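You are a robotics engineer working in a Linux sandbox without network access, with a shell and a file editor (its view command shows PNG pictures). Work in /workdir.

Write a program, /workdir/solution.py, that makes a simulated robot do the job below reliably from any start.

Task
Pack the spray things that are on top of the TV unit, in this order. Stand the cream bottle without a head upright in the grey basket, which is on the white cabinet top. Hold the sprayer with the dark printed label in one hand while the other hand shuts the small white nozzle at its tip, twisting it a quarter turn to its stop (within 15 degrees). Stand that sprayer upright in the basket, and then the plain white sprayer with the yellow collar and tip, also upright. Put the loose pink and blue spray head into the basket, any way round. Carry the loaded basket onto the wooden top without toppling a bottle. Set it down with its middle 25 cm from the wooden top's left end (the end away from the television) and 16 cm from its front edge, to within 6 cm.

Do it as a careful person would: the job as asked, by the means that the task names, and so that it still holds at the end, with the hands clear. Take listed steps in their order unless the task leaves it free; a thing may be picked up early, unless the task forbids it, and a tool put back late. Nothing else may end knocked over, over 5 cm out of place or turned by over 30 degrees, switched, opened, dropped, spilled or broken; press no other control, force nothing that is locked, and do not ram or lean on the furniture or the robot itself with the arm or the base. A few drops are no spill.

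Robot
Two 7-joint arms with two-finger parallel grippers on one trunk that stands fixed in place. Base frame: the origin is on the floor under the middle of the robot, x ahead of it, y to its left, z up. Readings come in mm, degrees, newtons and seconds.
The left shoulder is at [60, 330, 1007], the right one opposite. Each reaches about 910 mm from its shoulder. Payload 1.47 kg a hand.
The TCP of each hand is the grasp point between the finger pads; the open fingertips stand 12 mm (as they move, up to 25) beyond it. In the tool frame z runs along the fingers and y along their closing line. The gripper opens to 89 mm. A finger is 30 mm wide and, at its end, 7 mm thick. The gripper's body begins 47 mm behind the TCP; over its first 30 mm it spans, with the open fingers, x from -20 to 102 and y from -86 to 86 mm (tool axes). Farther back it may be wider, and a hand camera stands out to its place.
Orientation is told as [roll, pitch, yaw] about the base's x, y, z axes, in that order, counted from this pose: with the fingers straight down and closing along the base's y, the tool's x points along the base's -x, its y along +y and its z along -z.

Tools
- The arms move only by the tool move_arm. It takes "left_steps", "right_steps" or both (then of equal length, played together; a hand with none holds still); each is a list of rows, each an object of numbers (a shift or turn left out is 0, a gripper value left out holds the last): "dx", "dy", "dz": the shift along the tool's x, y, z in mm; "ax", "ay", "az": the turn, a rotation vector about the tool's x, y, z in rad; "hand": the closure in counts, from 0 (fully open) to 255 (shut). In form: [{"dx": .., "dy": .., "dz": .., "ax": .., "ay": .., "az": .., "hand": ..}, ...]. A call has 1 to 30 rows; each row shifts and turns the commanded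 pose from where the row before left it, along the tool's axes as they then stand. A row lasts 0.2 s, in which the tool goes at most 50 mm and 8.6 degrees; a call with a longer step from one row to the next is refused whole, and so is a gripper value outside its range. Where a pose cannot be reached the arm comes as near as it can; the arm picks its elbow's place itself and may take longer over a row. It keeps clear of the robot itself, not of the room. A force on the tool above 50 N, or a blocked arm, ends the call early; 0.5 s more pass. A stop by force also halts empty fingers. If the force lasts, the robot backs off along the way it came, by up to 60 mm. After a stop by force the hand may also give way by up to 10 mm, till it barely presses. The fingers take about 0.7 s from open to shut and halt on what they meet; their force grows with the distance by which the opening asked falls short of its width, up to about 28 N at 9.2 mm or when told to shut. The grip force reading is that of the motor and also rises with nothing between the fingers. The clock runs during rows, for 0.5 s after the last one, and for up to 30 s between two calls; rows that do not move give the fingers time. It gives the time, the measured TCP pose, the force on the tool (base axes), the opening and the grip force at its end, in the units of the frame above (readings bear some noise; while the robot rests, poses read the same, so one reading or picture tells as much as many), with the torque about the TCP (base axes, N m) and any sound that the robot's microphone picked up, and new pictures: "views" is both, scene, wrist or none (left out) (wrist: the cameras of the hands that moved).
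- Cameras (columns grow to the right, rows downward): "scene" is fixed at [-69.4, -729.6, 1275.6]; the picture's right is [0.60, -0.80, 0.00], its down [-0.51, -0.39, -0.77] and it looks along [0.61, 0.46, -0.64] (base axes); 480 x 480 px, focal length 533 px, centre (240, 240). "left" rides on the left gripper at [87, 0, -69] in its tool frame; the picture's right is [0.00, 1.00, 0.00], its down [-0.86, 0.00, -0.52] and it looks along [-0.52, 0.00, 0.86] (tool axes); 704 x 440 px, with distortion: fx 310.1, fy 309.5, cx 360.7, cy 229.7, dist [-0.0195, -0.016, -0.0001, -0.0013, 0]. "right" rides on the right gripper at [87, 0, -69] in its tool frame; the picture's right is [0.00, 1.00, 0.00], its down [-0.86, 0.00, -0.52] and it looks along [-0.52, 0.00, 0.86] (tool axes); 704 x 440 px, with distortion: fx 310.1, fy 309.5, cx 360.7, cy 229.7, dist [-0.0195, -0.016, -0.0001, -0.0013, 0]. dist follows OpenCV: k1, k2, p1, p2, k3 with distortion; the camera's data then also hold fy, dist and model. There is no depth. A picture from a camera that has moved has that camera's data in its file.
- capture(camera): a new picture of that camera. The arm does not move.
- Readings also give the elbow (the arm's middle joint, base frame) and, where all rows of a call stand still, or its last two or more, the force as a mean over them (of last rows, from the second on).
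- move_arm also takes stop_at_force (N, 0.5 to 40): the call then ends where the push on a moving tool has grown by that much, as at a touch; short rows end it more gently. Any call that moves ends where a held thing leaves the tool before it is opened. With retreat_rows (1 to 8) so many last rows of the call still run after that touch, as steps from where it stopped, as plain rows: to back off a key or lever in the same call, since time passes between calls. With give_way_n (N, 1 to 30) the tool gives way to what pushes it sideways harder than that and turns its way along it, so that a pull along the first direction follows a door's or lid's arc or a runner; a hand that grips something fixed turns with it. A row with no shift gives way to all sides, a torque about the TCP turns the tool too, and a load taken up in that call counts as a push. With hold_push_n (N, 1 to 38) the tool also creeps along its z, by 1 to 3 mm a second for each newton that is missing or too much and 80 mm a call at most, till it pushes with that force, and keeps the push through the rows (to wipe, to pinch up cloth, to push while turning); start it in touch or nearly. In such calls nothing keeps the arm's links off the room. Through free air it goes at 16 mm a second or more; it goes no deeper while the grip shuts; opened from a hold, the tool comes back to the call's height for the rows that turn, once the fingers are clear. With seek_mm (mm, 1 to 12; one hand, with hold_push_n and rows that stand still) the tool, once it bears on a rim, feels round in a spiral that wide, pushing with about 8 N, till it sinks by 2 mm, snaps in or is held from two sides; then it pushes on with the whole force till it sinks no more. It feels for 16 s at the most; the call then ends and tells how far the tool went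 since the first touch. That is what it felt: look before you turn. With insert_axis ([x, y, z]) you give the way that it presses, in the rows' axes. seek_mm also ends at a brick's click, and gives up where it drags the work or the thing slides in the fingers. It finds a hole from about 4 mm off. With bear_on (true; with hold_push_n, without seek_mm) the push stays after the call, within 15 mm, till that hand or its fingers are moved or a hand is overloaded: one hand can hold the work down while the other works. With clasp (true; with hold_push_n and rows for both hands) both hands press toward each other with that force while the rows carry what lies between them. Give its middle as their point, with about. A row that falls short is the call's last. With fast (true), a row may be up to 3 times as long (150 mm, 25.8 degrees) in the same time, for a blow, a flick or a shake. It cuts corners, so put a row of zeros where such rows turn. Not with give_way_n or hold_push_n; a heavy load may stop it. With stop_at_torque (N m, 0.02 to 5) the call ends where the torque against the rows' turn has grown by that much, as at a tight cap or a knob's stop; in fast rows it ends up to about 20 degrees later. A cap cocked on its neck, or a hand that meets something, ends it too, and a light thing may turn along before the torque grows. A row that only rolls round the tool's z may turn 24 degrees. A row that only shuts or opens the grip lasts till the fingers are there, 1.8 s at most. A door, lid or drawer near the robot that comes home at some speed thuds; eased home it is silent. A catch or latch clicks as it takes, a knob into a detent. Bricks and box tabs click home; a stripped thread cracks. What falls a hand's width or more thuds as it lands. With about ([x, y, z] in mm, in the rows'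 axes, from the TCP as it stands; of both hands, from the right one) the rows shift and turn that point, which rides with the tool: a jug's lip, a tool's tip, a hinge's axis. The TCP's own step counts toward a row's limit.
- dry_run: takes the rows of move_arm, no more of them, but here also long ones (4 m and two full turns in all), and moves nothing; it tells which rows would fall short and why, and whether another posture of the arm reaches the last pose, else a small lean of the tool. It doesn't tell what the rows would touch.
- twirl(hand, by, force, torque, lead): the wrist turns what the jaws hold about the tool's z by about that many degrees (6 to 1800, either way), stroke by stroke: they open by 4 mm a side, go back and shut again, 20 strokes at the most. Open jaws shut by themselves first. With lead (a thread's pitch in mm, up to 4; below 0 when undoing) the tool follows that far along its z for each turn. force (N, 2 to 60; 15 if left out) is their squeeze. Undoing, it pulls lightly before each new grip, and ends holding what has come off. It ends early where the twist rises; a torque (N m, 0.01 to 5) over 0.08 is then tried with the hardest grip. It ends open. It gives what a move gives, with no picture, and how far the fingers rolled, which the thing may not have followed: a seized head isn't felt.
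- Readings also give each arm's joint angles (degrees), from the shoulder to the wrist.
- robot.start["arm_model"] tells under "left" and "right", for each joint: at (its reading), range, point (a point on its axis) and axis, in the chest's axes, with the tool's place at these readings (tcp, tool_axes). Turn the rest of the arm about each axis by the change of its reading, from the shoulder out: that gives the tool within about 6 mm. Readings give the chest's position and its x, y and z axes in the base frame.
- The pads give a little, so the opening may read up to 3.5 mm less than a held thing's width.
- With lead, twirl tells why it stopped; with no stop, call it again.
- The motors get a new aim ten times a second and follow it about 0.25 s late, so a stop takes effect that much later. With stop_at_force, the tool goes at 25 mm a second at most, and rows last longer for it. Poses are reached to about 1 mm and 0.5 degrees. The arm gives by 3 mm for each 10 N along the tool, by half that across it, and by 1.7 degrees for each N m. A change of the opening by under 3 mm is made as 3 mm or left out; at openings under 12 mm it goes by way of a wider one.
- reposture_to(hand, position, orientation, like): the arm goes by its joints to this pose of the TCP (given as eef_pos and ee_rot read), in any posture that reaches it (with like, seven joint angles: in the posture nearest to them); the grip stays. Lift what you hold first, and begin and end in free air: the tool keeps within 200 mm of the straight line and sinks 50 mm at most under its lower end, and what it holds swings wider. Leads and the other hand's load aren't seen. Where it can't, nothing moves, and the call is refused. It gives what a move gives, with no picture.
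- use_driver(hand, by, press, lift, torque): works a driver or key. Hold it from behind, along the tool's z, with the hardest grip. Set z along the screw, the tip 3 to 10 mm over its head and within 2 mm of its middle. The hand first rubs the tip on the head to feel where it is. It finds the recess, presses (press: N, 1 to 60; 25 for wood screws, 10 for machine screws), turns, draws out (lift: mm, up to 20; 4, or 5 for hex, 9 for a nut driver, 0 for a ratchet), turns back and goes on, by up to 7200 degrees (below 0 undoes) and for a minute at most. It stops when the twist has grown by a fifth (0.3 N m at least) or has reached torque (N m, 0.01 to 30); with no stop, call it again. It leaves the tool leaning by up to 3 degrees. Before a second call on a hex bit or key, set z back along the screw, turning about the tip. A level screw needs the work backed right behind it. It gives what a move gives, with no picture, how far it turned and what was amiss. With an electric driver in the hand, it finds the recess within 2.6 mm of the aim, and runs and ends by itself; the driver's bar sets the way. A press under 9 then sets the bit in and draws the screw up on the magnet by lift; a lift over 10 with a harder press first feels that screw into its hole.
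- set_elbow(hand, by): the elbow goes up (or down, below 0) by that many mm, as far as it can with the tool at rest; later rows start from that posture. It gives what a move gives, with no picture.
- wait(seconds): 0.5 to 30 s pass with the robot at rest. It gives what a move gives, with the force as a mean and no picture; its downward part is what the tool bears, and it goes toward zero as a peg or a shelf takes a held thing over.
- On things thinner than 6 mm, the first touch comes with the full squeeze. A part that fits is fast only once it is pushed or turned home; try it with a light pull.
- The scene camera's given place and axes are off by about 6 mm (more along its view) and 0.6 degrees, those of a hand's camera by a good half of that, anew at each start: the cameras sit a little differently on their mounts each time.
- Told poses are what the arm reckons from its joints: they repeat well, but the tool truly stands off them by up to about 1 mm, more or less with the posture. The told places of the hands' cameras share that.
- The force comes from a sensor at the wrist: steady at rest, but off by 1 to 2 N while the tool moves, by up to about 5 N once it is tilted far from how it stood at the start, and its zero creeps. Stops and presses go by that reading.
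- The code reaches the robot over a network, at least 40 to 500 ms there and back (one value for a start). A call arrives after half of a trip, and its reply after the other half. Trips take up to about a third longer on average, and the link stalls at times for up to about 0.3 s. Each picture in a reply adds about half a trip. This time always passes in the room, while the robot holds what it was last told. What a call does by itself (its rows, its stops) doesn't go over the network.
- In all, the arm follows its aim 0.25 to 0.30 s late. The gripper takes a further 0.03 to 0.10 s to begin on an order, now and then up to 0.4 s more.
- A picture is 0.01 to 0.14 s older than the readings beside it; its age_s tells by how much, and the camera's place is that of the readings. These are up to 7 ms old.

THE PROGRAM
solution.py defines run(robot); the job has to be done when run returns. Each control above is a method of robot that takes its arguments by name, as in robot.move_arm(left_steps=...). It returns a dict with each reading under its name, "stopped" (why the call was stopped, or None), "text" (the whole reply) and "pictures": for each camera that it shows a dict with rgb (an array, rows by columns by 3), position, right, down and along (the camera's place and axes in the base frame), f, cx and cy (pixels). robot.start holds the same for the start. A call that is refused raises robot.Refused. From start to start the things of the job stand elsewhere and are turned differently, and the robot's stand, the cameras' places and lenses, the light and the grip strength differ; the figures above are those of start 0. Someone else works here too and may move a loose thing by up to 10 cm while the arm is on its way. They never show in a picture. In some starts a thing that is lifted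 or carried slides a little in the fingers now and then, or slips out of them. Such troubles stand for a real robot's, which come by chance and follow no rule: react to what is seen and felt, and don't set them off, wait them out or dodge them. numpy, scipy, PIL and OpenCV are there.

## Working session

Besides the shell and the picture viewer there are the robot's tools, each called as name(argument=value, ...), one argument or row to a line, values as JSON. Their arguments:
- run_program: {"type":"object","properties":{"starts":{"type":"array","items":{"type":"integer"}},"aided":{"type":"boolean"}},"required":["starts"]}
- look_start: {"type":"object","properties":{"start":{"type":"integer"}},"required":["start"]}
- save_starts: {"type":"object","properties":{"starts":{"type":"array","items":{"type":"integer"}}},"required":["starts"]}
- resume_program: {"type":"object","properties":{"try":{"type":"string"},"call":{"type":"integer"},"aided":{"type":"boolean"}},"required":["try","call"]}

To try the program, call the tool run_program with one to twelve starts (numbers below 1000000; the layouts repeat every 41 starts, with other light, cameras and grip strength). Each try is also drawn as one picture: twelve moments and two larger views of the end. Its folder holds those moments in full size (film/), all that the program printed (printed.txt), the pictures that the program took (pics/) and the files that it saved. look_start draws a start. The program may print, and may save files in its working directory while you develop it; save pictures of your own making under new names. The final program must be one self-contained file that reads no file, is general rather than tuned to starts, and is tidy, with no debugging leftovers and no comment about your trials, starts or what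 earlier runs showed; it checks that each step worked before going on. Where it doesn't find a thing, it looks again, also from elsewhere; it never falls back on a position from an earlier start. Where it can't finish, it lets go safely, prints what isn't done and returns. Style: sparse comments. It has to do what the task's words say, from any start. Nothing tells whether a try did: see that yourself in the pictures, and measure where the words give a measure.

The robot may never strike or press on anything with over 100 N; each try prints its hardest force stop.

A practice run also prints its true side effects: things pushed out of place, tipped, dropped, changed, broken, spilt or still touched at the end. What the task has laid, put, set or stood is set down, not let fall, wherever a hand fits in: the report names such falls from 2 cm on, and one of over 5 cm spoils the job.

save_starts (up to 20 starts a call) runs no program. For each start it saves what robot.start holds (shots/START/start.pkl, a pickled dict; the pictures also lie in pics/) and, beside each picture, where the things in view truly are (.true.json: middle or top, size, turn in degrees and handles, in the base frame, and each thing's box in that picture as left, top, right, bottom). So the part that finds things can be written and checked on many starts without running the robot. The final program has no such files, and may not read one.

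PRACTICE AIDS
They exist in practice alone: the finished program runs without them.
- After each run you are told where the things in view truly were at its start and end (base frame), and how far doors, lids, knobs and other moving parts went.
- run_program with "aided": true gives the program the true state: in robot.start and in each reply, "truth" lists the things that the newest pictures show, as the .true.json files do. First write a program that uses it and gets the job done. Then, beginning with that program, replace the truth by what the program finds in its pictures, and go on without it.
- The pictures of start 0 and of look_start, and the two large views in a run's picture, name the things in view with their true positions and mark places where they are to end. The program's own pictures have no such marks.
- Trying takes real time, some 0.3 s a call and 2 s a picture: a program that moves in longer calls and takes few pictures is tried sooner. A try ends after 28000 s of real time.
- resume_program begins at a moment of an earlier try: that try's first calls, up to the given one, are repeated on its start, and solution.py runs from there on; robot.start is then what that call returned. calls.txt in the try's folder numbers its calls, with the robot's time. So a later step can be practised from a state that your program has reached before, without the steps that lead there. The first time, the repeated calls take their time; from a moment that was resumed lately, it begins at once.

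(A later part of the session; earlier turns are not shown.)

```bash
cd /workdir; cat dev/p7_arm.py; cat dev/q1_lookout.py
```

```text
# ---------------------------------------------------------------- arms

OPEN = 88.9
SIGHT = MOUNT.R @ unit([0, -0.12, 1])


@dataclass
class Load:
    name: str
    hold: Pose
    way: np.ndarray
    width: float
    spheres: np.ndarray


class Arm:
    def __init__(self, robot, readings, scene, side):
        self.robot, self.readings, self.scene, self.side = robot, readings, scene, side
        chest = Pose(readings["chest position"], np.array(readings["chest axes"]).T)
        self.kinematics = Kinematics(readings["arm_model"][side], chest)
        self.other = self.load = None
        self.mount_shift, self.finger_views = np.zeros(3), []
        self.refused = np.zeros((0, 7))

    def read(self, name):
        return np.array(self.readings[f"{self.side}_{name}"], float)

    @property
    def pose(self):
        return Pose(self.read("eef_pos"), Rotation.from_euler("xyz", self.read("ee_rot"), True).as_matrix() @ DOWNWARD)

    @property
    def opening(self):
        return float(self.read("opening"))

    def call(self, control, **arguments):
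        try:
            reply = getattr(self.robot, control)(**arguments)
        except self.robot.Refused as refusal:
            if "like" in arguments:
                self.refused = np.r_[self.refused, [arguments["like"]]]
            raise Mishap(f"the {self.side} arm was refused a move: {refusal}") from None
        self.readings.update(reply)
        return reply

    def links(self, q):
        """The tool's poses, and spheres round the forearm and wrist."""
        tool, points, axes = self.kinematics.forward(np.atleast_2d(q))
        wrist, forearm = points[:, 4:5], self.kinematics.sense * axes[:, 4:5]
        centres = np.concatenate([wrist - forearm * np.array([90, 170, 250, 330.0])[:, None], points[:, 3:4],
                                  wrist + axes[:, 5:6] * np.array([-40, 40.0])[:, None]], 1)
        return tool, np.concatenate([centres, np.full(centres.shape[:2] + (1,), 64.0)], -1)

    def body(self, q):
        tool, links = self.links(q)
        spheres = hand_spheres(self.opening)
        if self.load:
            spheres = np.r_[spheres, placed(self.load.hold, self.load.spheres)]
        return tool, np.concatenate([placed(tool, spheres), links], 1)

    @property
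    def bare_spheres(self):
        return np.r_[placed(self.pose, hand_spheres(self.opening)), self.links(self.read("joint angles"))[1][0]]

    def gap(self, q):
        tool, body = self.body(q)
        apart = past_spheres(body[..., :3], self.other.body(self.other.read("joint angles"))[1][0]) - body[..., 3]
        return tool, np.minimum(self.scene.gap(body), apart.min(1))

    def assess(self, stops, spheres, costs=0.0, skip=(), limit=120):
        """For each row of tool poses in stops, the cost of passing through them and the posture at the first."""
        costs = costs + np.zeros(len(stops[0]))
        for stop in stops:
            wrist = stop.backed(247).p
            costs[(norm(wrist - self.kinematics.shoulder) > 725) | (wrist[:, 0] < 200) | (stop.tilt < 100)] = np.inf
        chosen, gap = cheapest(costs, 8000), np.inf
        for stop in sorted(stops, key=lambda each: each.p[:, 2].mean()):
            gap = np.minimum(gap, self.scene.gap(placed(stop[chosen], spheres), skip))
            chosen, gap = chosen[gap > 0], gap[gap > 0]
        reach = np.max([norm(stop[chosen].backed(247).p - self.kinematics.shoulder) for stop in stops], 0)
        costs[chosen] += crowding(gap)
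        chosen = chosen[cheapest(costs[chosen] + 4 * ramp(reach, 630, 725) ** 2, limit)]
        total, postures = np.full(len(costs), np.inf), np.zeros((len(costs), 7))
        if len(chosen):
            q, strain = self.kinematics.postures(stops[0][chosen])
            postures[chosen], shunned = q, 10 * self.was_refused(q)
            for stop in stops:
                q, reached = self.kinematics.solve(stop[chosen], q, rounds=14)
                cramped = self.kinematics.strain(q) + crowding(self.scene.gap(self.links(q)[1]))
                strain = np.maximum(strain, np.where(reached, cramped, np.inf))
            total[chosen] = costs[chosen] + strain + shunned
        return total, postures

    def can_pass(self, stops, spheres, skip=()):
        """Whether the hand and the arm keep clear of all things on their way through these tool poses."""
        q = self.read("joint angles")[None]
        for stop in stops:
            q, reached = self.kinematics.solve(stack([stop]), q)
            gap = min(self.scene.gap(placed(stop, spheres), skip), *self.scene.gap(self.links(q)[1]))
            if not reached[0] or gap < 0:
                return False
        return True

    def was_refused(self, postures):
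        return (cdist(postures, self.refused, "chebyshev") < 20).any(1)

    def effort(self, postures):
        return np.abs(postures - self.read("joint angles")).max(-1) / 120

    def leg_is_clear(self, start, end):
        shares = np.linspace(0, 1, 6 + int(np.abs(end - start).max() / 2.5))
        tool, gap = self.gap(start + shares[:, None] * (end - start))
        gone = np.r_[0, np.cumsum(norm(np.diff(tool.p, axis=0)))]
        needed = np.minimum(20, np.minimum(gap[0] + 0.1 * gone, gap[-1] + 0.1 * (gone[-1] - gone)) - 3)
        astray = norm(tool.p - (tool.p[0] + shares[:, None] * (tool.p[-1] - tool.p[0]))).max()
        tipped = angle_between(tool.R @ tool.R[0, 2], UP)
        return (gap >= needed).all() and astray < 160 and tool.p[:, 2].min() > tool.p[[0, -1], 2].min() - 40 \
            and (not self.load or tipped.max() < tipped[-1] + 25)

    def route(self, end):
        """Postures that lead to the given one with every leg clear of the room and the other arm."""
        start = self.read("joint angles")
        if self.leg_is_clear(start, end):
            return [end]
        ends = self.links([start, end])[0]
        share, rise, back, inward = grid([0, 0.25, 0.5, 0.75, 1], [10, 80, 170], [0, 90], [0, 90]).T[..., None]
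        seeds = start + share * (end - start)
        axes = self.links(seeds)[0].R
        places = ends.p[0] + share * (ends.p[1] - ends.p[0]) + rise * UP - back * axes[..., 2]
        places += inward * unit((self.kinematics.shoulder - places) * [1, 1, 0])
        vias, reached = self.kinematics.solve(Pose(places, axes), seeds, rest=np.zeros(7))
        usable = reached & (self.gap(vias)[1] > 20) & (self.kinematics.strain(vias) < 5) & ~self.was_refused(vias)
        nodes = np.r_[[start, end], vias[usable]]
        lengths = cdist(nodes, nodes) + 100
        while True:
            before = dijkstra(lengths, indices=1, return_predecessors=True)[1]
            if before[0] < 0:
                raise Mishap(f"the {self.side} arm has no clear way")
            path = [0]
            while path[-1] != 1:
                path.append(before[path[-1]])
            blocked = next((leg for leg in itertools.pairwise(path) if not self.leg_is_clear(*nodes[list(leg)])), None)
            if blocked is None:
                return nodes[path[1:]]
            lengths[blocked] = lengths[blocked[::-1]] = 0

    def travel(self, goal, posture):
        if norm(self.links(posture)[0].p[0] - goal.p) > 5:
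            raise Mishap(f"the {self.side} arm has no posture for its goal")
        distance, angle = self.pose.gap(goal)
        if distance < 35 and angle < 12 and self.effort(posture) < 0.17:
            return self.glide(goal)
        for _ in range(3):
            route = self.route(posture)
            for q, tool in zip(route, [*self.links(route)[0][:-1], goal]):
                angles = Rotation.from_matrix(tool.R @ DOWNWARD).as_euler("xyz", True)
                stopped = self.call("reposture_to", hand=self.side, position=tool.p.tolist(),
                                    orientation=angles.tolist(), like=q.tolist())["stopped"]
                self.check_grip()
                if stopped:
                    raise Mishap(f"the {self.side} arm was stopped: {stopped}")
                if self.effort(q) > 0.13:
                    break
            if self.is_at(goal):
                return None
        raise Mishap(f"the {self.side} arm did not arrive")

    def is_at(self, goal):
        distance, angle = self.pose.gap(goal)
        return distance < 6 and angle < 3

    def glide(self, *waypoints, step=35, **stops):
        """Moves the tool along straight lines; tells whether a touch ended the move."""
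        for remaining in (waypoints, waypoints[-1:]):
            if glide_together({self: remaining}, step, **stops):
                return True
            if self.is_at(waypoints[-1]):
                return False
        raise Mishap(f"the {self.side} arm fell short")

    def grip(self, opening):
        if abs(self.opening - opening) > 3:
            self.call("move_arm", **{f"{self.side}_steps": [{"hand": round(255 * (1 - opening / OPEN))}]})

    def shut(self, yielding=False):
        rows, options = ([{}] * 8, {"give_way_n": 3}) if yielding else ([], {})
        self.call("move_arm", **{f"{self.side}_steps": [{"hand": 255}, *rows]}, **options)

    @property
    def held(self):
        return self.pose @ self.load.hold

    def take(self, name, way):
        pose = self.scene.poses[name] if name == BASKET else self.scene.poses.pop(name)
        self.load = Load(name, self.pose.inverse @ pose, way, self.opening, padded(SHAPES[name].skin[::2], 2))

    def unload(self):
        name, pose = self.load.name, self.held
        if name != SPRAY_HEAD and pose.tilt < 20:
            ground = self.scene.surface(pose.p) if name == BASKET else self.scene.ground(pose.p)
            pose = level([*pose.p[:2], bearing(pose.R[:, 0])], ground)
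        self.scene.put(name, pose)
        self.scene.unsure.add(name)
        self.load = None

    def check_grip(self):
        if self.load and self.opening < min(0.45 * self.load.width, 8):
            name = self.load.name
            self.unload()
            raise Mishap(f"{name} slipped out of the {self.side} hand")

    def view(self, picture):
        plain = View(picture)
        if self.opening > OPEN - 0.5 and len(self.finger_views) < 3:
            self.finger_views.append(plain)
            self.mount_shift = mount_error(self.finger_views)
        told = plain.pose @ MOUNT.inverse
        half, tip = self.opening / 2, fingertip(self.opening)
        finger = np.array([(x, y, z) for x in (-18, 19) for y, z in (
            (half - 2, tip + 2), (half + 11, tip + 2), (half + 22, -25), (half + 45, -50), (half - 8, -50))])
        view = View(picture, self.mount_shift, [told.apply(finger), told.apply(finger * [1, -1, 1])])
        view.blockers = self.other.bare_spheres
        return view

    def look(self):
        return self.view(self.call("capture", camera=self.side)["pictures"][self.side])

    def viewpoint(self, target, distance, earlier, skip, slant):
        """The cost, pose and posture for a look at a point, from another side than the earlier views."""
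        heading = bearing(target - self.kinematics.shoulder)
        rows = grid(heading + np.arange(-75, 76, 25), [0, 15, 30, 45, 60], [0, 90, 180, 270], [0, 30, 70, 130])
        axes = aim(*rows.T[:3])
        sight = axes @ SIGHT
        eyes = target - (distance + rows[:, 3:]) * sight
        costs = ((angle_between(sight, -UP) - slant) / 24) ** 2 + norm(eyes - self.pose.at(MOUNT.p)) / 600
        costs += rows[:, 3] / 100
        around = target + grid([-30, 0, 30], [-30, 0, 30], [8])
        costs += 5 * self.scene.hides(eyes[:, None], around, skip).mean(1)
        for view in earlier:
            costs += 4 * (1 - ramp(angle_between(sight, target - view.pose.p), 10, 35))
        tools = Pose(eyes - axes @ MOUNT.p, axes)
        costs, postures = self.assess([tools], hand_spheres(OPEN) + [0, 0, 0, 15], costs, limit=40)
        best = np.argmin(costs + self.effort(postures))
        return costs[best] + self.effort(postures[best]), tools[best], postures[best]

    def rise(self):
        """Takes a hand that is down among the things straight up."""
        lacking = ABOVE_THINGS - self.pose.backed(-25).p[2]
        if lacking > 15:
            self.glide(self.pose.shifted(lacking * UP))

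    def park(self):
        """Takes the hand out of the way, high on its own side; a load keeps its tilt."""
        side = np.sign(self.kinematics.shoulder[1])
        if self.pose.p[2] > 850 and side * self.pose.backed(247).p[1] > 370 and side * self.pose.p[1] > 330:
            return
        self.rise()
        axes = self.pose.R if self.load else aim(0, 10, 180)
        yaw, ahead = grid(np.arange(-90, 91, 15), [0, 50]).T
        axes = yawed(yaw) @ axes
        homes = Pose(np.c_[350 + ahead, 0 * yaw + 410 * side, 0 * yaw] + 247 * axes[..., 2], axes)
        homes = homes.shifted((860 - homes.p[:, 2:]) * UP)
        costs, postures = self.assess([homes], hand_spheres(OPEN), (np.abs(homes.p[:, 1] - 415 * side) + ahead) / 40)
        best = np.argmin(costs + self.effort(postures))
        self.travel(homes[best], postures[best])


def glide_together(ways, step, **stops):
    """Moves the tools of one or both arms in step through their waypoints; tells whether a touch ended the move."""
    rows = {f"{arm.side}_steps": [] for arm in ways}
    for legs in zip(*(itertools.pairwise([arm.pose, *waypoints]) for arm, waypoints in ways.items())):
        count = max(1, int(np.ceil(np.max([np.divide(start.gap(end), [step, 8]) for start, end in legs]))))
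        for steps, (start, end) in zip(rows.values(), legs):
            poses = start.toward(end, np.arange(count + 1) / count)
            for change in poses[:-1].inverse @ poses[1:]:
                steps.append(dict(zip(("dx", "dy", "dz", "ax", "ay", "az"), np.r_[change.p, spin(change.R)].tolist())))
    leader = next(iter(ways))
    for first in range(0, len(steps), 30):
        batch = {key: each[first:first + 30] for key, each in rows.items()}
        stopped = leader.call("move_arm", **batch, **stops)["stopped"]
        for arm in ways:
            arm.check_grip()
        if stopped and not stops:
            raise Mishap(f"a move was stopped: {stopped}")
        if stopped:
            return True
    return False


# ---------------------------------------------------------------- looking

SURVEY = [(170, 170), (140, -130), (140, -400)]
CORNERS = [(260, 60), (260, 260), (60, 400), (30, 60), (260, -250), (30, -300)]


class Lookout:
    """Keeps the scene in line with what the hands' cameras see."""

    def __init__(self, scene, arms):
        self.scene, self.arms = scene, arms
        self.first_views = [arm.view(arm.readings["pictures"][arm.side]) for arm in arms]
        self.doubts = {}

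    def look_at(self, target, distance, earlier=(), skip=(), slant=0):
        """A view of a point by the free hand best placed for it, keeping above things that may be anywhere."""
        self.scene.furniture["unseen"] = UNSEEN
        try:
            cost, tool, posture, arm = min(((*arm.viewpoint(target, distance, earlier, skip, slant), arm)
                                            for arm in self.arms if not arm.load), key=lambda option: option[0])
            if cost == np.inf:
                raise Mishap("no hand can get a view")
            if norm(arm.other.pose.p - tool.p) < 330:
                arm.other.park()
            arm.rise()
            arm.travel(tool, posture)
        finally:
            del self.scene.furniture["unseen"]
        return arm.look()

    def survey(self):
        scene, views = self.scene, list(self.first_views)
        scene.room, quality = find_room(views)
        for spot in SURVEY + CORNERS:
            if spot in SURVEY or quality < 1:
                views.append(self.look_at(scene.room.at([*spot, WOOD_TOP]), 500))
                scene.room, quality = find_room(views)
        if quality < 1:
            raise Mishap("the furniture is not to be seen")
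        for name in (BASKET, *BOTTLES, SPRAY_HEAD):
            if name in scene.unsure and not self.detect(name, views) and name != SPRAY_HEAD:
                self.find(name)
        return True

    def detect(self, name, views):
        """Searches the views for a thing, looks closer at what may be it, and tells whether it was found."""
        if name == BASKET:
            pose, quality = find_basket(self.scene, views, self.scene.spots(14), np.arange(0, 180, 7.5))
            if quality > LEAST_MATCH[name]:
                self.scene.put(name, pose, views[-2:])
        elif name == SPRAY_HEAD:
            self.study_head(views)
        else:
            for body in bottle_bodies(self.scene, name, views, len(self.missing_bottles()) + 2):
                self.study_bottle(body)
                if not self.missing_bottles():
                    break
        return name not in self.scene.unsure

    def missing_bottles(self):
        return [name for name in BOTTLES if name in self.scene.unsure and name not in self.scene.poses]

    def study_bottle(self, body):
        """Looks at what may be a bottle from several sides till it is clear which one it is."""
        scene, missing, close = self.scene, self.missing_bottles(), []
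        while len(close) < 4:
            close.append(self.look_at(body.at(110 * UP), 350, close, slant=35))
            if len(close) > 1:
                body, quality = find_body(scene, missing[0], close[-2:], body.at(BODY))
                if quality < 0.25:
                    return
                name, pose = identify(scene, missing[0], close[-2:], body)
                if name in missing:
                    pose, quality = fit_resting(scene, name, pose, close[-2:], 4, sigmas=(1.5, 0))
                    if quality > LEAST_MATCH[name] + 0.04 * (4 - len(close)):
                        return scene.put(name, pose, close[-2:])
                elif name:
                    return

    def study_head(self, views):
        """Looks at the pinkest spot from several sides till the loose head's pose is clear."""
        scene, close = self.scene, []
        spot = pink_spot(scene, views, scene.spots(6))
        while spot is not None and len(close) < 4:
            close.append(self.look_at(spot, 330, close))
            spot = pink_spot(scene, close, scene.spots(6))
            if spot is not None and len(close) > 1:
                pose, quality = find_head(scene, close, spot)
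                if quality > (0.48 if len(close) < 4 else 0.35):
                    return scene.put(SPRAY_HEAD, pose, close)

    def find(self, name):
        """Makes sure of a thing: from where a hand is, then from above its last place, then by a search."""
        if name in self.scene.unsure and name in self.scene.poses:
            last = centre(name, self.scene.poses[name])
            nearest = min((arm for arm in self.arms if not arm.load), key=lambda arm: norm(arm.pose.p - last))
            if not self.follow(name, nearest.look()):
                self.follow(name, self.look_at(last, 430, skip=(name,)))
        if name in self.scene.unsure:
            self.seek(name)

    def seek(self, name):
        """Finds a thing anew, round its last place and then all over the tops."""
        scene, views = self.scene, []
        targets = [scene.room.at([*spot, WOOD_TOP]) for spot in SURVEY + CORNERS]
        if name in scene.poses:
            last = centre(name, scene.poses[name])
            targets = [last, last] + sorted(targets, key=lambda target: norm(target - last))
        scene.forget(name)
        for target in targets:
            views.append(self.look_at(target, 430, views[-1:], (name,)))
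            if self.detect(name, views[-2:]):
                return
        if name in (LABELLED, PLAIN):
            # One sprayer may have been taken for the other, so both are sought anew.
            for twin in {LABELLED, PLAIN}.difference(scene.contents()):
                scene.forget(twin)
        raise Missing(f"{name} is nowhere to be seen")

    def find_all(self):
        for name in SHAPES:
            if name != SPRAY_HEAD or name in self.scene.poses:
                self.find(name)

    def match(self, name, view):
        """A thing's pose and how well it matches in one view, near where it is believed to be; None out of sight."""
        scene, believed = self.scene, self.scene.poses[name]
        if outline_score(scene, name, believed, [view], 0)[1] < 240:
            return None
        best = fit_resting(scene, name, believed, [view])
        if name == BASKET and best[1] < 0.56:
            # A basket that was pushed along one of its sides still matches fairly well.
            spots = believed.p + grid(*[np.arange(-112, 113, 14)] * 2, [0])
            other = find_basket(scene, [view], spots, bearing(believed.R[:, 0]) + np.arange(-30, 31, 7.5))
            best = other if other[1] > best[1] + 0.08 else best
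        return best

    def follow(self, name, view):
        """Refines a thing's pose with a new view. False if it has moved or is gone, None if it is out of sight."""
        scene, earlier, match = self.scene, self.scene.sightings[name], self.match(name, view)
        if match is None:
            return None
        pose, quality = match
        if quality < LEAST_MATCH[name] or shift(name, scene.poses[name], pose) > SLACK:
            return False
        if earlier:
            joint, quality = fit_resting(scene, name, pose, [view, view, *earlier], 3, sigmas=(1.5, 0))
            if quality > LEAST_MATCH[name] and shift(name, joint, pose) < 8:
                pose = joint
        scene.put(name, pose, [*earlier[:2], view])
        return True

    def confirm(self, name, view):
        """Checks that a thing and those round it still are where they were; a doubt once cleared up is let rest."""
        poses, moved = self.scene.poses, [name] if self.follow(name, view) is False else []
        for other in sorted(poses.keys() - {name}):
            pose, quality = self.match(other, view) or (poses[other], 1)
            if quality < 0.24 or shift(other, poses[other], pose) > 1.5 * SLACK:
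                moved.append(other)
        moved = [each for each in moved
                 if each not in self.doubts or shift(each, self.doubts[each], poses[each]) > SLACK]
        if moved:
            self.doubts.update({each: poses[each] for each in moved})
            self.scene.unsure.update(moved)
            raise Mishap(f"{' and '.join(moved)} may have moved")

    def side_view(self, holder):
        """A view of what a hand holds by the other hand, if that can get one."""
        helper, target = holder.other, centre(holder.load.name, holder.held)
        self.scene.busy_arm = holder.bare_spheres
        try:
            cost, tool, posture = helper.viewpoint(target, 300, (), (), 65)
        finally:
            self.scene.busy_arm = None
        if cost == np.inf:
            return []
        helper.travel(tool, posture)
        view = helper.look()
        helper.park()
        return [view]

    def check_hold(self, arm, views):
        """Finds out whether a thing has slid in a hand; it then hides what lies behind it in these views."""
        name = arm.load.name
        pose, quality, gain = fit_held(self.scene, arm.load, arm.pose, views)
        if len(views) == 1 and (name == SPRAY_HEAD or gain > 0.05 and shift(name, arm.held, pose) > 7):
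            views = views + self.side_view(arm)
            pose, quality, gain = fit_held(self.scene, arm.load, arm.pose, views)
        if quality > 0.3 and gain > (0.2 if len(views) == 1 else 0.02 if name == SPRAY_HEAD else 0.08):
            arm.load.hold = arm.pose.inverse @ pose
        for view in views:
            view.blockers = np.r_[view.blockers, placed(arm.held, arm.load.spheres + [0, 0, 0, 10])]

    def review(self):
        view = self.look_at(self.scene.poses[BASKET].at(BODY), 430, skip=tuple(SHAPES))
        self.scene.unsure.update([name for name in SHAPES if name in self.scene.poses and not self.follow(name, view)])
        self.find_all()
        return True
```

```bash
cd /workdir; cat dev/p6_scene.py dev/rec.py dev/fake.py dev/spy.py dev/spy2.py; ls runs | tail -20
```

```text
# ---------------------------------------------------------------- clearance

FAR = 3000
FURNITURE = {
    "wall": ((WALL, -FAR, 0), (FAR, FAR, FAR)),
    "cabinet": ((CABINET_FRONT, -FAR, 0), (WALL, CABINET_LEFT, CABINET_TOP - 3)),
    "wood": ((0, -FAR, 0), (WALL, 0, WOOD_TOP - 3)),
    "switches": ((WALL - 24, 38, 580), (FAR, 187, 674)),
    "television": ((170, -FAR, 0), (FAR, -570, 915)),
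    "television foot": ((55, -FAR, 0), (FAR, -645, 500)),
    "cloth": ((175, 360, 0), (FAR, 520, 440)),
    "desk": ((-FAR, 595, 0), (FAR, FAR, 810)),
    "things on the desk": ((-FAR, 700, 0), (FAR, FAR, 950)),
}
UNSEEN = ((0, -600, 0), (FAR, 500, 650))
ROBOT = [((-FAR, -FAR, 660), (175, FAR, 745)),
         ((-FAR, 240, 660), (145, 420, 1080)),
         ((-FAR, -420, 660), (145, -240, 1080))]
ABOVE_THINGS = WOOD_TOP + 230
SLACK = 16


def box_distance(points, low, high):
    beyond = np.maximum(np.array(low) - points, points - np.array(high))
    return norm(np.maximum(beyond, 0)) + np.minimum(beyond.max(-1), 0)


def past_spheres(points, spheres):
    return (cdist(points.reshape(-1, 3), spheres[:, :3]) - spheres[:, 3]).min(1).reshape(points.shape[:-1])


def fingertip(opening):
    return 25 - 13 * (opening / 89) ** 2


def hand_spheres(opening, closing_to=None):
    """Spheres round a hand in its tool frame, as rows of x, y, z and radius."""
    half, tip = opening / 2, fingertip(opening if closing_to is None else closing_to)
    knuckle = [np.interp(opening, [0, 37, 89], place) for place in ([41, 58, 76], [-40, -50, -70])]
    side = [(x, half + 6.5, tip - back, 6.5) for x in (-9, 0, 9) for back in (6, 18, 30)]
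    side += [(x, y, z, 11) for x in (-7, 7) for y, z in ((half + 15, tip - 45), knuckle)]
    side += [(0, 30, -78, 23), (0, 27, -105, 27), (0, 14, -140, 38)]
    middle = [(0, 0, -78, 23), (0, 0, -185, 49), (0, 0, -235, 54), (-45, 0, -150, 27),
              (86, 0, -73, 24), (62, 0, -95, 15), (40, 0, -115, 15)]
    return np.r_[side, np.array(side) * [1, -1, 1, 1], middle]


def padded(points, radius):
    return np.c_[points, np.full(len(points), radius)]


def placed(poses, spheres):
    centres = poses.apply(spheres[:, :3])
    return np.concatenate([centres, np.broadcast_to(spheres[:, 3:], centres.shape[:-1] + (1,))], -1)


def crowding(gap, least=2.5, ample=22):
    return np.where(gap < least, np.inf, (np.maximum(ample - gap, 0) / 11) ** 2)


def centre(name, pose):
    return pose.at(HEAD_WEIGHT if name == SPRAY_HEAD else BODY)


def shift(name, before, after):
    """How far a thing has moved; for the basket, its farthest corner."""
    if name == BASKET:
        return norm(before.apply(Basket.rim) - after.apply(Basket.rim)).max()
    return norm(centre(name, before) - centre(name, after))


class Scene:
    """Where the room and the loose things are believed to be."""

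    def __init__(self):
        self.room = None
        self.poses, self.sightings = {}, {}
        self.unsure = set(SHAPES)
        self.furniture, self.busy_arm = dict(FURNITURE), None

    def distance(self, points, skip=()):
        local = self.room.local(points)
        fields = [box_distance(local, *box) for name, box in self.furniture.items() if name not in skip]
        fields += [box_distance(points, *box) for box in ROBOT]
        fields += [SHAPES[name].distance(pose.local(points)) for name, pose in self.poses.items() if name not in skip]
        if self.busy_arm is not None:
            fields.append(past_spheres(points, self.busy_arm))
        return np.min(fields, 0)

    def gap(self, spheres, skip=()):
        return (self.distance(spheres[..., :3], skip) - spheres[..., 3]).min(-1)

    def hides(self, eye, points, skip=()):
        """Whether something stands between an eye and each point."""
        way = unit(eye - points)[..., None, :] * np.arange(12, 260, 7.0)[:, None]
        return self.distance(points[..., None, :] + way, (*skip, "unseen", "switches")).min(-1) < 1

    def spots(self, step):
        """Points all over the two tops."""
        depths, widths = np.arange(CABINET_FRONT, WALL, step), np.arange(CABINET_RIGHT, CABINET_LEFT, step)
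        return self.room.apply(grid(depths, widths, [0]))

    def over_basket(self, points, inset=15):
        if BASKET not in self.poses:
            return np.zeros(np.shape(points)[:-1], bool)
        return past_rim(self.poses[BASKET].local(points)) < -inset

    def surface(self, points):
        """The height of the furniture under points."""
        local = self.room.local(points)
        return np.where((local[..., 0] > 0) & (local[..., 1] < 0), WOOD_TOP, CABINET_TOP)

    def ground(self, points):
        floor = self.poses[BASKET].p[2] + BASKET_FLOOR if BASKET in self.poses else 0
        return np.where(self.over_basket(points), floor, self.surface(points))

    def packed(self, name):
        if name in self.unsure or name not in self.poses:
            return False
        pose = self.poses[name]
        if name == SPRAY_HEAD:
            return self.over_basket(pose.p, 5) and self.over_basket(pose.at(HEAD_WEIGHT)) \
                and pose.at(HEAD_WEIGHT)[2] < self.ground(pose.p) + RIM_HEIGHT
        return self.over_basket(pose.p, 45) and pose.tilt < 12

    def put(self, name, pose, sightings=()):
        if name == BASKET and name in self.poses and shift(name, self.poses[name], pose) > SLACK:
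            for rider in self.contents():
                self.poses[rider], self.sightings[rider] = pose @ self.poses[BASKET].inverse @ self.poses[rider], ()
        self.poses[name], self.sightings[name] = pose, sightings
        self.unsure.discard(name)

    def forget(self, name):
        self.unsure.add(name)
        if name != BASKET:
            self.poses.pop(name, None)

    def contents(self):
        return [name for name, pose in self.poses.items() if name != BASKET and self.over_basket(centre(name, pose))]
# views of a run as the program had them (mount shift, finger masks), with truth
exec(open('/workdir/dev/ds.py').read())
class _A:
    def __init__(s,w,shift): s.opening=w; s.mount_shift=shift; s.finger_views=[0]*3; s.other=NoArm()
def recs(run,limit=10**6):
    obs=pickle.load(open(f'runs/{run}/obs.pkl','rb')); out=[]; shift={}
    for cam in('left','right'):
        files=sorted(glob.glob(f'runs/{run}/pics/*_{cam}.png'),key=lambda f:int(os.path.basename(f).split('_')[0])); mine=[o for o in obs if o['cam']==cam]
        for o,f in zip(mine,files): o['file']=f[:-4]
        shift[cam]=mount_error([View(load(o['file'])) for o in mine if o['opening']>88.4 and 'file' in o][:3])
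    for o in obs[:limit]:
        if 'file' not in o: continue
        r=O(); r.other=r.load=None; r.__dict__.update(o)
        r.view=Arm.view(_A(o['opening'],shift[o['cam']]),load(o['file'])); r.run=run; r.view.tool=View(load(o['file'])).pose@MOUNT.inverse
        T={k:v for k,v in o['truth'].items() if not(k=='basket' and v['centre'][2]>700)}
        r.true=truths(T.values())[0]; r.why='/'.join(x for x in o['stack'] if x not in('call','repeat','work','run','note','look','pack','spy_close','pick','g'))
        r.believed={k:Pose(*v) for k,v in o.get('poses',{}).items()}; out.append(r)
    return out
# offline kinematic stand-in for the robot, with true places instead of vision
exec(open('/workdir/dev/off.py').read())
def true_poses(T):
    P={}
    for n,k in ((CREAM,'spray bottle'),(LABELLED,'garden sprayer'),(PLAIN,'triggerless sprayer')):
        if k in T: P[n]=Pose(np.array(T[k]['centre'])-[0,0,77],yawed(90))
    P[BASKET]=Pose([*T['basket']['centre'][:2],420],yawed(T['basket']['yaw']))
    return P
def head_truth(T):
    h=T['pink and blue spray head']; n=T.get('pink and blue spray head nozzle'); t=T.get('pink and blue spray head trigger')
    if n and t:
        X=unit(n['axis']); Y=unit(t['axis']); Y=unit(Y-X*(X@Y)); return Pose(h['centre'],np.c_[X,Y,np.cross(X,Y)])
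class Fake:
    class Refused(Exception): pass
    def __init__(s,i):
        s.start=start(i); s.s=dict(s.start); s.t=0; s.legs=0; s.worst=99; s.roll=0
    def bind(s,job): s.job=job; s.A={a.side:a for a in job.arms}
    def setq(s,h,q):
        P=s.A[h].kinematics.forward(q[None])[0][0]
        s.s[h+'_joint angles']=q; s.s[h+'_eef_pos']=P.p; s.s[h+'_ee_rot']=Rotation.from_matrix(P.R@DOWNWARD).as_euler('xyz',True)
    def reply(s,stopped=None): s.s['stopped']=stopped; return dict(s.s)
    def reposture_to(s,hand,position,orientation,like):
        g=Pose([position],[Rotation.from_euler('xyz',orientation,True).as_matrix()@DOWNWARD])
        q,ok=s.A[hand].kinematics.solve(g,[like]); assert ok[0]; s.setq(hand,q[0]); s.legs+=1; s.t+=3; return s.reply()
    def wait(s,seconds): s.t+=seconds; return s.reply()
    def capture(s,camera): return s.reply()
    def move_arm(s,stop_at_force=None,give_way_n=None,**k):
        if len(k)>1: return [s.move_arm(stop_at_force,**{key:rows}) for key,rows in k.items()][-1]
        (key,rows),=k.items(); h=key.split('_')[0]; a=s.A[h]; P=a.pose; q=a.read('joint angles'); s.t+=.7+.2*len(rows)
        if 'hand' in rows[0]:
            w=OPEN*(1-rows[0]['hand']/255); s.roll=0; s.s[h+'_moment']=np.zeros(3)
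            s.s[h+'_opening']=w or (14.5 if a.other.load and a.other.load.name!=BASKET else s.width); return s.reply()
        for r in rows:
            P=P@Pose([r['dx'],r['dy'],r['dz']],Rotation.from_rotvec([r['ax'],r['ay'],r['az']]).as_matrix())
            q=a.kinematics.solve(stack([P]),[q])[0][0]; s.setq(h,q)
            if a.other.load and a.opening==14.5:
                s.roll+=np.degrees(r['az']); s.s[h+'_moment']=-P.R[:,2]*2*(0.035+0.007*max(0,s.roll-92))
            if stop_at_force and a.load:
                held=P@a.load.hold; low=held.apply(SHAPES[a.load.name].corners)[:,2].min()
                if low<(a.scene.surface if a.load.name==BASKET else a.scene.ground)(held.p)+1: return s.reply('force')
        return s.reply()
exec(compile(open('dev/q1_lookout.py').read(),'dev/q1_lookout.py','exec'))
class Eye:
    def __init__(s,a): s.pose=a.pose@MOUNT
class Lookout(Lookout):
    def __init__(s,scene,arms): s.scene,s.arms,s.doubts=scene,arms,{}
    def survey(s):
        s.scene.room=Pose(np.array(s.T['wooden tv unit top']['top'])*[1,1,0]+[-160,281,0],np.eye(3))
        for spot in SURVEY: s.look_at(s.scene.room.at([*spot,WOOD_TOP]),500)
        for n,p in s.P.items(): s.scene.put(n,p)
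        s.look_at(centre(SPRAY_HEAD,s.P[SPRAY_HEAD]),330)
        return True
    def find(s,n): s.scene.unsure.discard(n)
    def seek(s,n): s.scene.unsure.discard(n)
    def confirm(s,n,v): pass
    def check_hold(s,a,v):
        if len(v)==1 and (a.load.name==SPRAY_HEAD or os.environ.get('ALL')):
            w=s.side_view(a); t=centre(a.load.name,a.held)
            w or s.notes.append('NO SIDE')
    def review(s): s.scene.unsure.clear(); return True
Arm.look=lambda s:Eye(s)
exec(compile(open('dev/q2_job.py').read(),'dev/q2_job.py','exec'))
GR=all_grips(); all_grips=lambda:GR
def why(scene,sph,skip=()):
    pts,r=sph[...,:3],sph[...,3]; L=scene.room.local(pts); d={n:box_distance(L,*b)-r for n,b in scene.furniture.items()}
    d['robot']=np.min([box_distance(pts,*b) for b in ROBOT],0)-r
    d.update({n:SHAPES[n].distance(p.local(pts))-r for n,p in scene.poses.items()})
    return {n[-12:]:(int(v.min()),int(v.reshape(-1,v.shape[-1]).min(0).argmin())) for n,v in d.items() if v.min()<22 and n not in skip}
def play(i,change=None,verbose=False):
    r=Fake(i); job=Job(r); r.bind(job); T=truth(i); job.lookout.T=T
    P=true_poses(T); H=pickle.load(open('tmp/heads.pkl','rb'))[i]; P[SPRAY_HEAD]=Pose(*H)
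    if change: change(P,job,Pose(np.array(T['wooden tv unit top']['top'])*[1,1,0]+[-160,281,0],np.eye(3)))
    job.lookout.P=P; job.lookout.notes=notes=[]; t0=time.time()
    close=job.close_on
    def close_on(name,plan):
        r.width=plan.grips.width; t=job.scene.poses[name]@plan.grips.tools[plan.index]
        (name==BASKET or plan.cost>4) and notes.append('%s %s c%.1f'%(name.split()[1][:3],plan.arm.side[0],plan.cost)+(' %d,%d>%d'%(*plan.grips.tools.p[plan.index,:2],bearing(plan.goal.R[:,0])) if name==BASKET else '')); return close(name,plan)
    job.close_on=close_on
    if verbose: verbose(job)
    try: job.work(); [job.clear(a) for a in job.arms]
    except Mishap as e: notes.append('STOP %s'%e)
    left=job.undone()
    print(i,left or 'ok','|'.join(notes),'legs',r.legs,'sim %d cpu %d'%(r.t,time.time()-t0),flush=True); return job
if __name__=='__main__':
    for i in map(int,sys.argv[1:]): play(i)


import pickle, time, traceback, builtins
np.set_printoptions(precision=1, suppress=True, linewidth=190)
LOG = open('log.txt', 'w')
def log(*a): builtins.print(*a, file=LOG, flush=True)
def print(*a): log('>>', *a); builtins.print(*a); a[0].startswith('Stopping') and log(traceback.format_exc())
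OBS = []
def sprayer_truth(T, body, nozzle):
    b, n = T.get(body), T.get(nozzle)
    if not b: return None
    if not n: return None
    a, d = unit(n['axis']), np.array(n['centre']) - b['centre']
    R = Rotation.align_vectors([a, unit(d)], [NOZZLE_AXIS, unit(NOZZLE - [0, 0, 77.5])], [1, 3])[0].as_matrix()
    return Pose(np.array(b['centre']) - R @ [0, 0, 77.5], R)
def truths(things):
    T = {t['name']: t for t in things}; P = {}
    c = T.get('spray bottle')
    if c and c['tilt'] < 12: P[CREAM] = Pose(np.array(c['centre']) - [0, 0, 77.5], np.eye(3))
    elif c and c['tilt'] > 80:
        R = yawed(c['yaw']) @ turn([0, 1, 0], 90); P[CREAM] = Pose(np.array(c['centre']) - R @ [0, 0, 77.5], R)
    for name, body, nozzle in ((LABELLED, 'garden sprayer', 'triggerless white spray head nozzle'), (PLAIN, 'triggerless sprayer', 'triggerless yellow-tipped spray head nozzle')):
        p = sprayer_truth(T, body, nozzle)
        if p is not None: P[name] = p
    b = T.get('basket')
    if b: P[BASKET] = Pose(np.array(b['centre']) - [0, 0, 53.5], yawed(b['yaw']))
    h, n, t = (T.get('pink and blue spray head' + k) for k in ('', ' nozzle', ' trigger'))
    if h and n:
        Z = np.array(n['centre']) - h['centre'] - 43.5 * unit(n['axis']); X = unit(n['axis'])
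        Z = unit(Z - X * (X @ Z)); P[SPRAY_HEAD] = Pose(h['centre'], np.c_[X, np.cross(Z, X), Z])
    return P, T
class Spy:
    def __init__(s, robot):
        s.robot, s.start, s.Refused, s.n, s.P, s.T, s.job = robot, robot.start, robot.Refused, 0, {}, {}, None
        s.note(robot.start)
    def note(s, r):
        P, T = truths([t for t in r.get('truth', []) if not (t['name'] == 'basket' and t['centre'][2] > 700)]); s.P.update(P); s.T.update(T); s.fresh = P if r.get('pictures') else s.fresh
        if s.job is None: Spy.it = s
        for cam, pic in (r.get('pictures') or {}).items():
            if cam == 'scene': continue
            o = dict(n=s.n, cam=cam, truth=T, opening=r.get(cam + '_opening'), stack=[f.name for f in traceback.extract_stack()[-9:-3]])
            if s.job:
                a = s.job.arms[cam == 'right']
                o.update(opening=a.opening, load=a.load and (a.load.name, a.load.hold.p, a.load.hold.R), poses={k: (v.p, v.R) for k, v in s.job.scene.poses.items()},
                         other=a.other.load and (a.other.load.name, a.other.held.p, a.other.held.R), room=s.job.scene.room and s.job.scene.room.p)
            OBS.append(o); pickle.dump(OBS, open('obs.pkl', 'wb'))
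    def __getattr__(s, control):
        def call(**k):
            who = [f.name for f in traceback.extract_stack()[-6:-1] if f.name not in ('call', 'repeat', 'work', 'run', 'run_job')]
            try: r = getattr(s.robot, control)(**k)
            except s.Refused as e:
                log('REFUSED', control, e, k.get('hand') and s.job.arms[k['hand'] == 'right'].read('joint angles'), {a: np.array(b) for a, b in k.items()}, who, k.get('hand') and s.job.arms[k['hand'] != 'right'].read('joint angles')); raise
            s.n += 1; s.note(r)
            h = k.get('hand') or k.get('camera') or ('left' if 'left_steps' in k else 'right' if 'right_steps' in k else None)
            if h is None: log(s.n, 'wait', *(np.array(r[x + '_moment']) * 1000 for x in ('left', 'right')), *(np.array(r[x + '_contact_force']) for x in ('left', 'right')), r['left_opening'], r['right_opening'])
            elif 'left_steps' in k and 'right_steps' in k: log(s.n, 't%d' % r['time'], 'BOTH', '/'.join(who[-3:]), *[x for a in ('left', 'right') for x in (np.array(r[a + '_eef_pos']), 'F', np.array(r[a + '_contact_force']), 'o', r[a + '_opening'])], r['stopped'] or '', r.get('sound') or '')
            elif control == 'capture': log(s.n, 'look', h[0], '/'.join(who))
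            else:
                off = np.abs(np.array(k['like']) - r[h + '_joint angles']).max().round() if 'like' in k else ''
                log(s.n, 't%d' % r['time'], h[0], '/'.join(who[-3:]), np.array(r[h + '_eef_pos']), 'F', np.array(r[h + '_contact_force']), 'o', r[h + '_opening'], off, r['stopped'] or '', r.get('sound') or '')
            return r
        return call
run_job = run
def run(robot):
    spy = Spy(robot); init = Job.__init__; close_on = Job.close_on
    def spy_init(job, r):
        init(job, r); spy.job = job; job.lookout.spy = spy
    def spy_close(job, name, plan):
        t = job.scene.poses[name] @ plan.grips.tools[plan.index]
        log('PLAN', name, plan.arm.side, 'w', plan.grips.width, 'cost %.1f heading %d tilt %d' % (plan.cost, bearing(t.R[:, 2]), 180 - t.tilt), 'goal', plan.goal.p, 'tilt %d' % plan.goal.tilt, 'sway', plan.sway)
        return close_on(job, name, plan)
    Job.__init__, Job.close_on = spy_init, spy_close
    t0 = time.process_time()
    try: run_job(spy)
    except Exception:
        log(traceback.format_exc()); builtins.print('CRASH')
    log('cpu', time.process_time() - t0, 'MB', __import__('resource').getrusage(0).ru_maxrss // 1024)
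def err(name, pose):
    t = Spy.it.P.get(name)
    if name == SPRAY_HEAD and 'pink and blue spray head' in Spy.it.T: return 'e%.1f t%d' % (norm(pose.p - Spy.it.T['pink and blue spray head']['centre']), pose.tilt) + ('/%d' % pose.gap(t)[1] if t is not None else '')
    if t is None: return 'at %s t%d' % (pose.p, pose.tilt)
    return 'e%.1f' % norm(pose.p - t.p) + ('/%d' % abs(wrap(pose.gap(t)[1], 180 if name == BASKET else 360)) if name != CREAM else '') + (' t%d' % pose.tilt if pose.tilt > 1 else '')
def short(n): return n.split()[1][:4]
def wrapped(owner, name, after):
    f = owner[name] if isinstance(owner, dict) else getattr(owner, name)
    def g(*a, **k):
        r = f(*a, **k); after(r, *a); return r
    owner.__setitem__(name, g) if isinstance(owner, dict) else setattr(owner, name, g)
wrapped(Lookout, 'match', lambda r, s, n, v: r and log('   match', short(n), 'q%.2f' % r[1], err(n, r[0]), 'moved %.0f' % shift(n, r[0], s.scene.poses[n])))
wrapped(Lookout, 'detect', lambda r, s, n, v: log('   DETECT', short(n), r, *[short(k) + ' ' + err(k, p) for k, p in s.scene.poses.items()]))
wrapped(globals(), 'identify', lambda r, sc, n, v, b: log('   DETECT id', r[0] and short(r[0]), err(r[0], r[1]) if r[0] else '', 'slants', [int(angle_between(x.pose.p - b.at(COLLAR), UP)) for x in v]))
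wrapped(globals(), 'find_body', lambda r, sc, n, v, s: len(v) == 2 and log('   body q%.2f t%d' % (r[1], r[0].tilt)))
wrapped(globals(), 'find_head', lambda r, *a: log('   DETECT head q%.2f' % r[1], err(SPRAY_HEAD, r[0])))
wrapped(globals(), 'find_room', lambda r, *a: log('   room q%.2f' % r[1], r[0].p, r[0].p[:2] - (np.array(Spy.it.T['wooden tv unit top']['top'])[:2] + [-160, 281]) if 'wooden tv unit top' in Spy.it.T else ''))
wrapped(globals(), 'fit_held', lambda r, sc, l, t, v: log('   hold', short(l.name), len(v), 'q%.2f g%.2f' % r[1:], err(l.name, r[0]), 'change', np.array(r[0].gap(t @ l.hold))))
023_start13
023_start24
023_start32
023_start33
023_start99
024_start33
025_start33
026_start33
027_start114
027_start43
027_start45
027_start46
027_start54
027_start65
028_start205
028_start212
028_start215
028_start226
028_start238
028_start239
```

```bash
cd /workdir; grep -n "PLAN\|>>" runs/028_start205/log.txt | head -50; n=$(grep -n "basket is not where" runs/028_start205/log.txt | head -1 | cut -d: -f1); sed -n "$((n-14)),$((n+14))p" runs/028_start205/log.txt; tail -4 dev/rec.py; cat dev/ds.py | tail -20; grep -n "def scene_of" -r dev tmp | head
```

```text
40:PLAN the cream bottle left w 37 cost 0.3 heading -47 tilt 35 goal [606.8 132.4 423. ] tilt 0 sway [0. 0. 0.]
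72:PLAN the labelled sprayer right w 19 cost 0.7 heading 89 tilt 24 goal [515.8 213.4 423. ] tilt 0 sway [0. 0. 0.]
127:PLAN the plain sprayer right w 19 cost 1.2 heading 90 tilt 11 goal [436.8 121.1 423. ] tilt 0 sway [0. 0. 0.]
148:PLAN the basket left w 3.2 cost 2.6 heading -86 tilt 13 goal [479.6 231.9 420. ] tilt 0 sway 0
164:PLAN the basket right w 3.2 cost 2.6 heading 93 tilt 13 goal [479.6 231.9 420. ] tilt 0 sway 0
189:>> Setback: the basket was in the way of the pink and blue spray head.
194:PLAN the pink and blue spray head left w 55 cost 8.2 heading -14 tilt 29 goal [ 521.5 -127.8  460. ] tilt 92 sway [-8.5  8.5  0. ]
222:PLAN the pink and blue spray head right w 4.4 cost 3.0 heading -68 tilt 4 goal [518.7 183.7 514.7] tilt 155 sway [0. 0. 0.]
269:PLAN the basket left w 3.2 cost 8.5 heading -23 tilt 20 goal [ 584.4 -302.5  442. ] tilt 0 sway 0
278:>> Setback: the basket is not where it was.
279:PLAN the basket left w 3.2 cost 8.5 heading -22 tilt 20 goal [ 584.4 -302.5  442. ] tilt 0 sway 0
287:>> Setback: the basket is not where it was.
288:PLAN the basket left w 3.2 cost 8.8 heading -22 tilt 20 goal [ 584.4 -302.5  442. ] tilt 0 sway 0
296:>> Setback: the basket is not where it was.
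297:PLAN the basket left w 3.2 cost 8.8 heading -22 tilt 20 goal [ 584.4 -302.5  442. ] tilt 0 sway 0
305:>> Setback: the basket is not where it was.
306:PLAN the basket left w 3.2 cost 8.8 heading -22 tilt 20 goal [ 584.4 -302.5  442. ] tilt 0 sway 0
314:>> Setback: the basket is not where it was.
315:PLAN the basket left w 3.2 cost 8.8 heading -22 tilt 20 goal [ 584.4 -302.5  442. ] tilt 0 sway 0
323:>> Setback: the basket is not where it was.
324:PLAN the basket left w 3.2 cost 8.8 heading -22 tilt 20 goal [ 584.4 -302.5  442. ] tilt 0 sway 0
332:>> Setback: the basket is not where it was.
333:PLAN the basket left w 3.2 cost 8.8 heading -22 tilt 20 goal [ 584.4 -302.5  442. ] tilt 0 sway 0
341:>> Setback: the basket is not where it was.
342:PLAN the basket left w 3.2 cost 8.8 heading -22 tilt 20 goal [ 584.4 -302.5  442. ] tilt 0 sway 0
350:>> Setback: the basket is not where it was.
351:PLAN the basket left w 3.2 cost 8.8 heading -22 tilt 20 goal [ 584.4 -302.5  442. ] tilt 0 sway 0
359:>> Setback: the basket is not where it was.
360:PLAN the basket left w 3.2 cost 8.4 heading -71 tilt 13 goal [ 584.4 -302.5  442. ] tilt 0 sway 0
375:PLAN the basket right w 3.2 cost 8.4 heading 59 tilt 20 goal [ 584.4 -302.5  442. ] tilt 0 sway 0
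414:>> All done.
   match bask q0.59 e1.5/1 moved 8
   match crea q0.80 e0.9 moved 2
   match labe q0.66 e1.1/0 moved 7
   match plai q0.75 e3.6/0 moved 2
   match pink q0.69 e5.6 t174/0 moved 3
PLAN the basket left w 3.2 cost 8.5 heading -23 tilt 20 goal [ 584.4 -302.5  442. ] tilt 0 sway 0
188 t373 l spy_close/close_on/grip [487.9 238.9 794.6] F [ 0.3  0.6 -0.5] o 30.0   
189 t375 l spy_close/close_on/travel [378.8 344.  695.8] F [-0.1  0.9 -1.1] o 30.0 1.0  
190 look l move_basket/spy_close/close_on/look
   match bask q0.72 e2.7/0 moved 5
   match crea q0.62 e1.8 moved 1
   match labe q0.56 e1.5/0 moved 2
   match pink q0.49 e7.6 t177/3 moved 0
   match plai q0.46 e1.5/2 moved 3
>> Setback: the basket is not where it was.
PLAN the basket left w 3.2 cost 8.5 heading -22 tilt 20 goal [ 584.4 -302.5  442. ] tilt 0 sway 0
191 t378 l travel/glide/glide_together [378.3 342.1 695.5] F [-0.1  0.5 -0.9] o 30.0   
192 look l move_basket/spy_close/close_on/look
   match bask q0.73 e2.4/0 moved 3
   match crea q0.62 e1.1 moved 2
   match labe q0.56 e1.3/0 moved 2
   match pink q0.47 e8.2 t177/3 moved 1
   match plai q0.48 e1.8/1 moved 3
>> Setback: the basket is not where it was.
PLAN the basket left w 3.2 cost 8.8 heading -22 tilt 20 goal [ 584.4 -302.5  442. ] tilt 0 sway 0
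193 t381 l travel/glide/glide_together [380.1 342.  695.4] F [-0.2  0.7 -0.8] o 30.0   
194 look l move_basket/spy_close/close_on/look
   match bask q0.73 e2.7/0 moved 1
   match crea q0.63 e1.6 moved 1
        T={k:v for k,v in o['truth'].items() if not(k=='basket' and v['centre'][2]>700)}
        r.true=truths(T.values())[0]; r.why='/'.join(x for x in o['stack'] if x not in('call','repeat','work','run','note','look','pack','spy_close','pick','g'))
        r.believed={k:Pose(*v) for k,v in o.get('poses',{}).items()}; out.append(r)
    return out
    for h in('left','right'):
        if (i,h) not in _sh: _sh[i,h]=mount_error([View(s['pictures'][h])]); pickle.dump(_sh,open('tmp/shifts.pkl','wb'))
        a=O(); a.opening=88.9; a.mount_shift=_sh[i,h]; V.append(Arm.view(a,s['pictures'][h]))
    P=truths([v for k,v in T.items()])[0]
    for n,k in((LABELLED,'garden sprayer'),(PLAIN,'triggerless sprayer')):
        if n not in P and k in T: P[n]=Pose(np.array(T[k]['centre'])-[0,0,77.5],yawed(T[k]['yaw']+180))
    if i in HEADS: P[SPRAY_HEAD]=Pose(*HEADS[i])
    sc=Scene(); sc.room=Pose(np.array(T['wooden tv unit top']['top'])*[1,1,0]+[-160,281,0],np.eye(3)); sc.poses=dict(P)
    return V,P,sc
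RUNS=['010_start18','011_start41','011_start48','011_start51','011_start73']
def overlay(v,name,poses,size=200,s=2,cols=((0,255,0),(255,0,0)),shape=None,centre=None,out=None):
    sh=shape or SHAPES[name]; im=cv2.resize(bright(v),None,fx=s,fy=s,interpolation=cv2.INTER_CUBIC)
    for p,c in zip(poses,cols):
        pts=p.apply(sh.outline(p,v,4)[0]) if name!=BASKET else p.apply(Basket.rim)
        for q in (v.project(pts)+.5)*s-.5:
            if abs(q).max()<5000: cv2.circle(im,(int(round(q[0])),int(round(q[1]))),0 if s<2.5 else 1,c,-1)
    c=v.project(poses[0].at(centre if centre is not None else [0,0,40 if name==SPRAY_HEAD else 90]))*s
    c=np.clip(c,0,v.size*s)
    im=cv2.getRectSubPix(im,(int(size*s),int(size*s)),tuple(map(float,c)))
    return im if out is None else cv2.resize(im,(out,out),interpolation=cv2.INTER_AREA)
dev/data.py:28:def scene_of(R,r):
tmp/dev_v3/data.py:28:def scene_of(R,r):
tmp/dev_v1/data.py:28:def scene_of(R,r):
tmp/dev_v2/data.py:28:def scene_of(R,r):
tmp/dev_v4/data.py:28:def scene_of(R,r):
```

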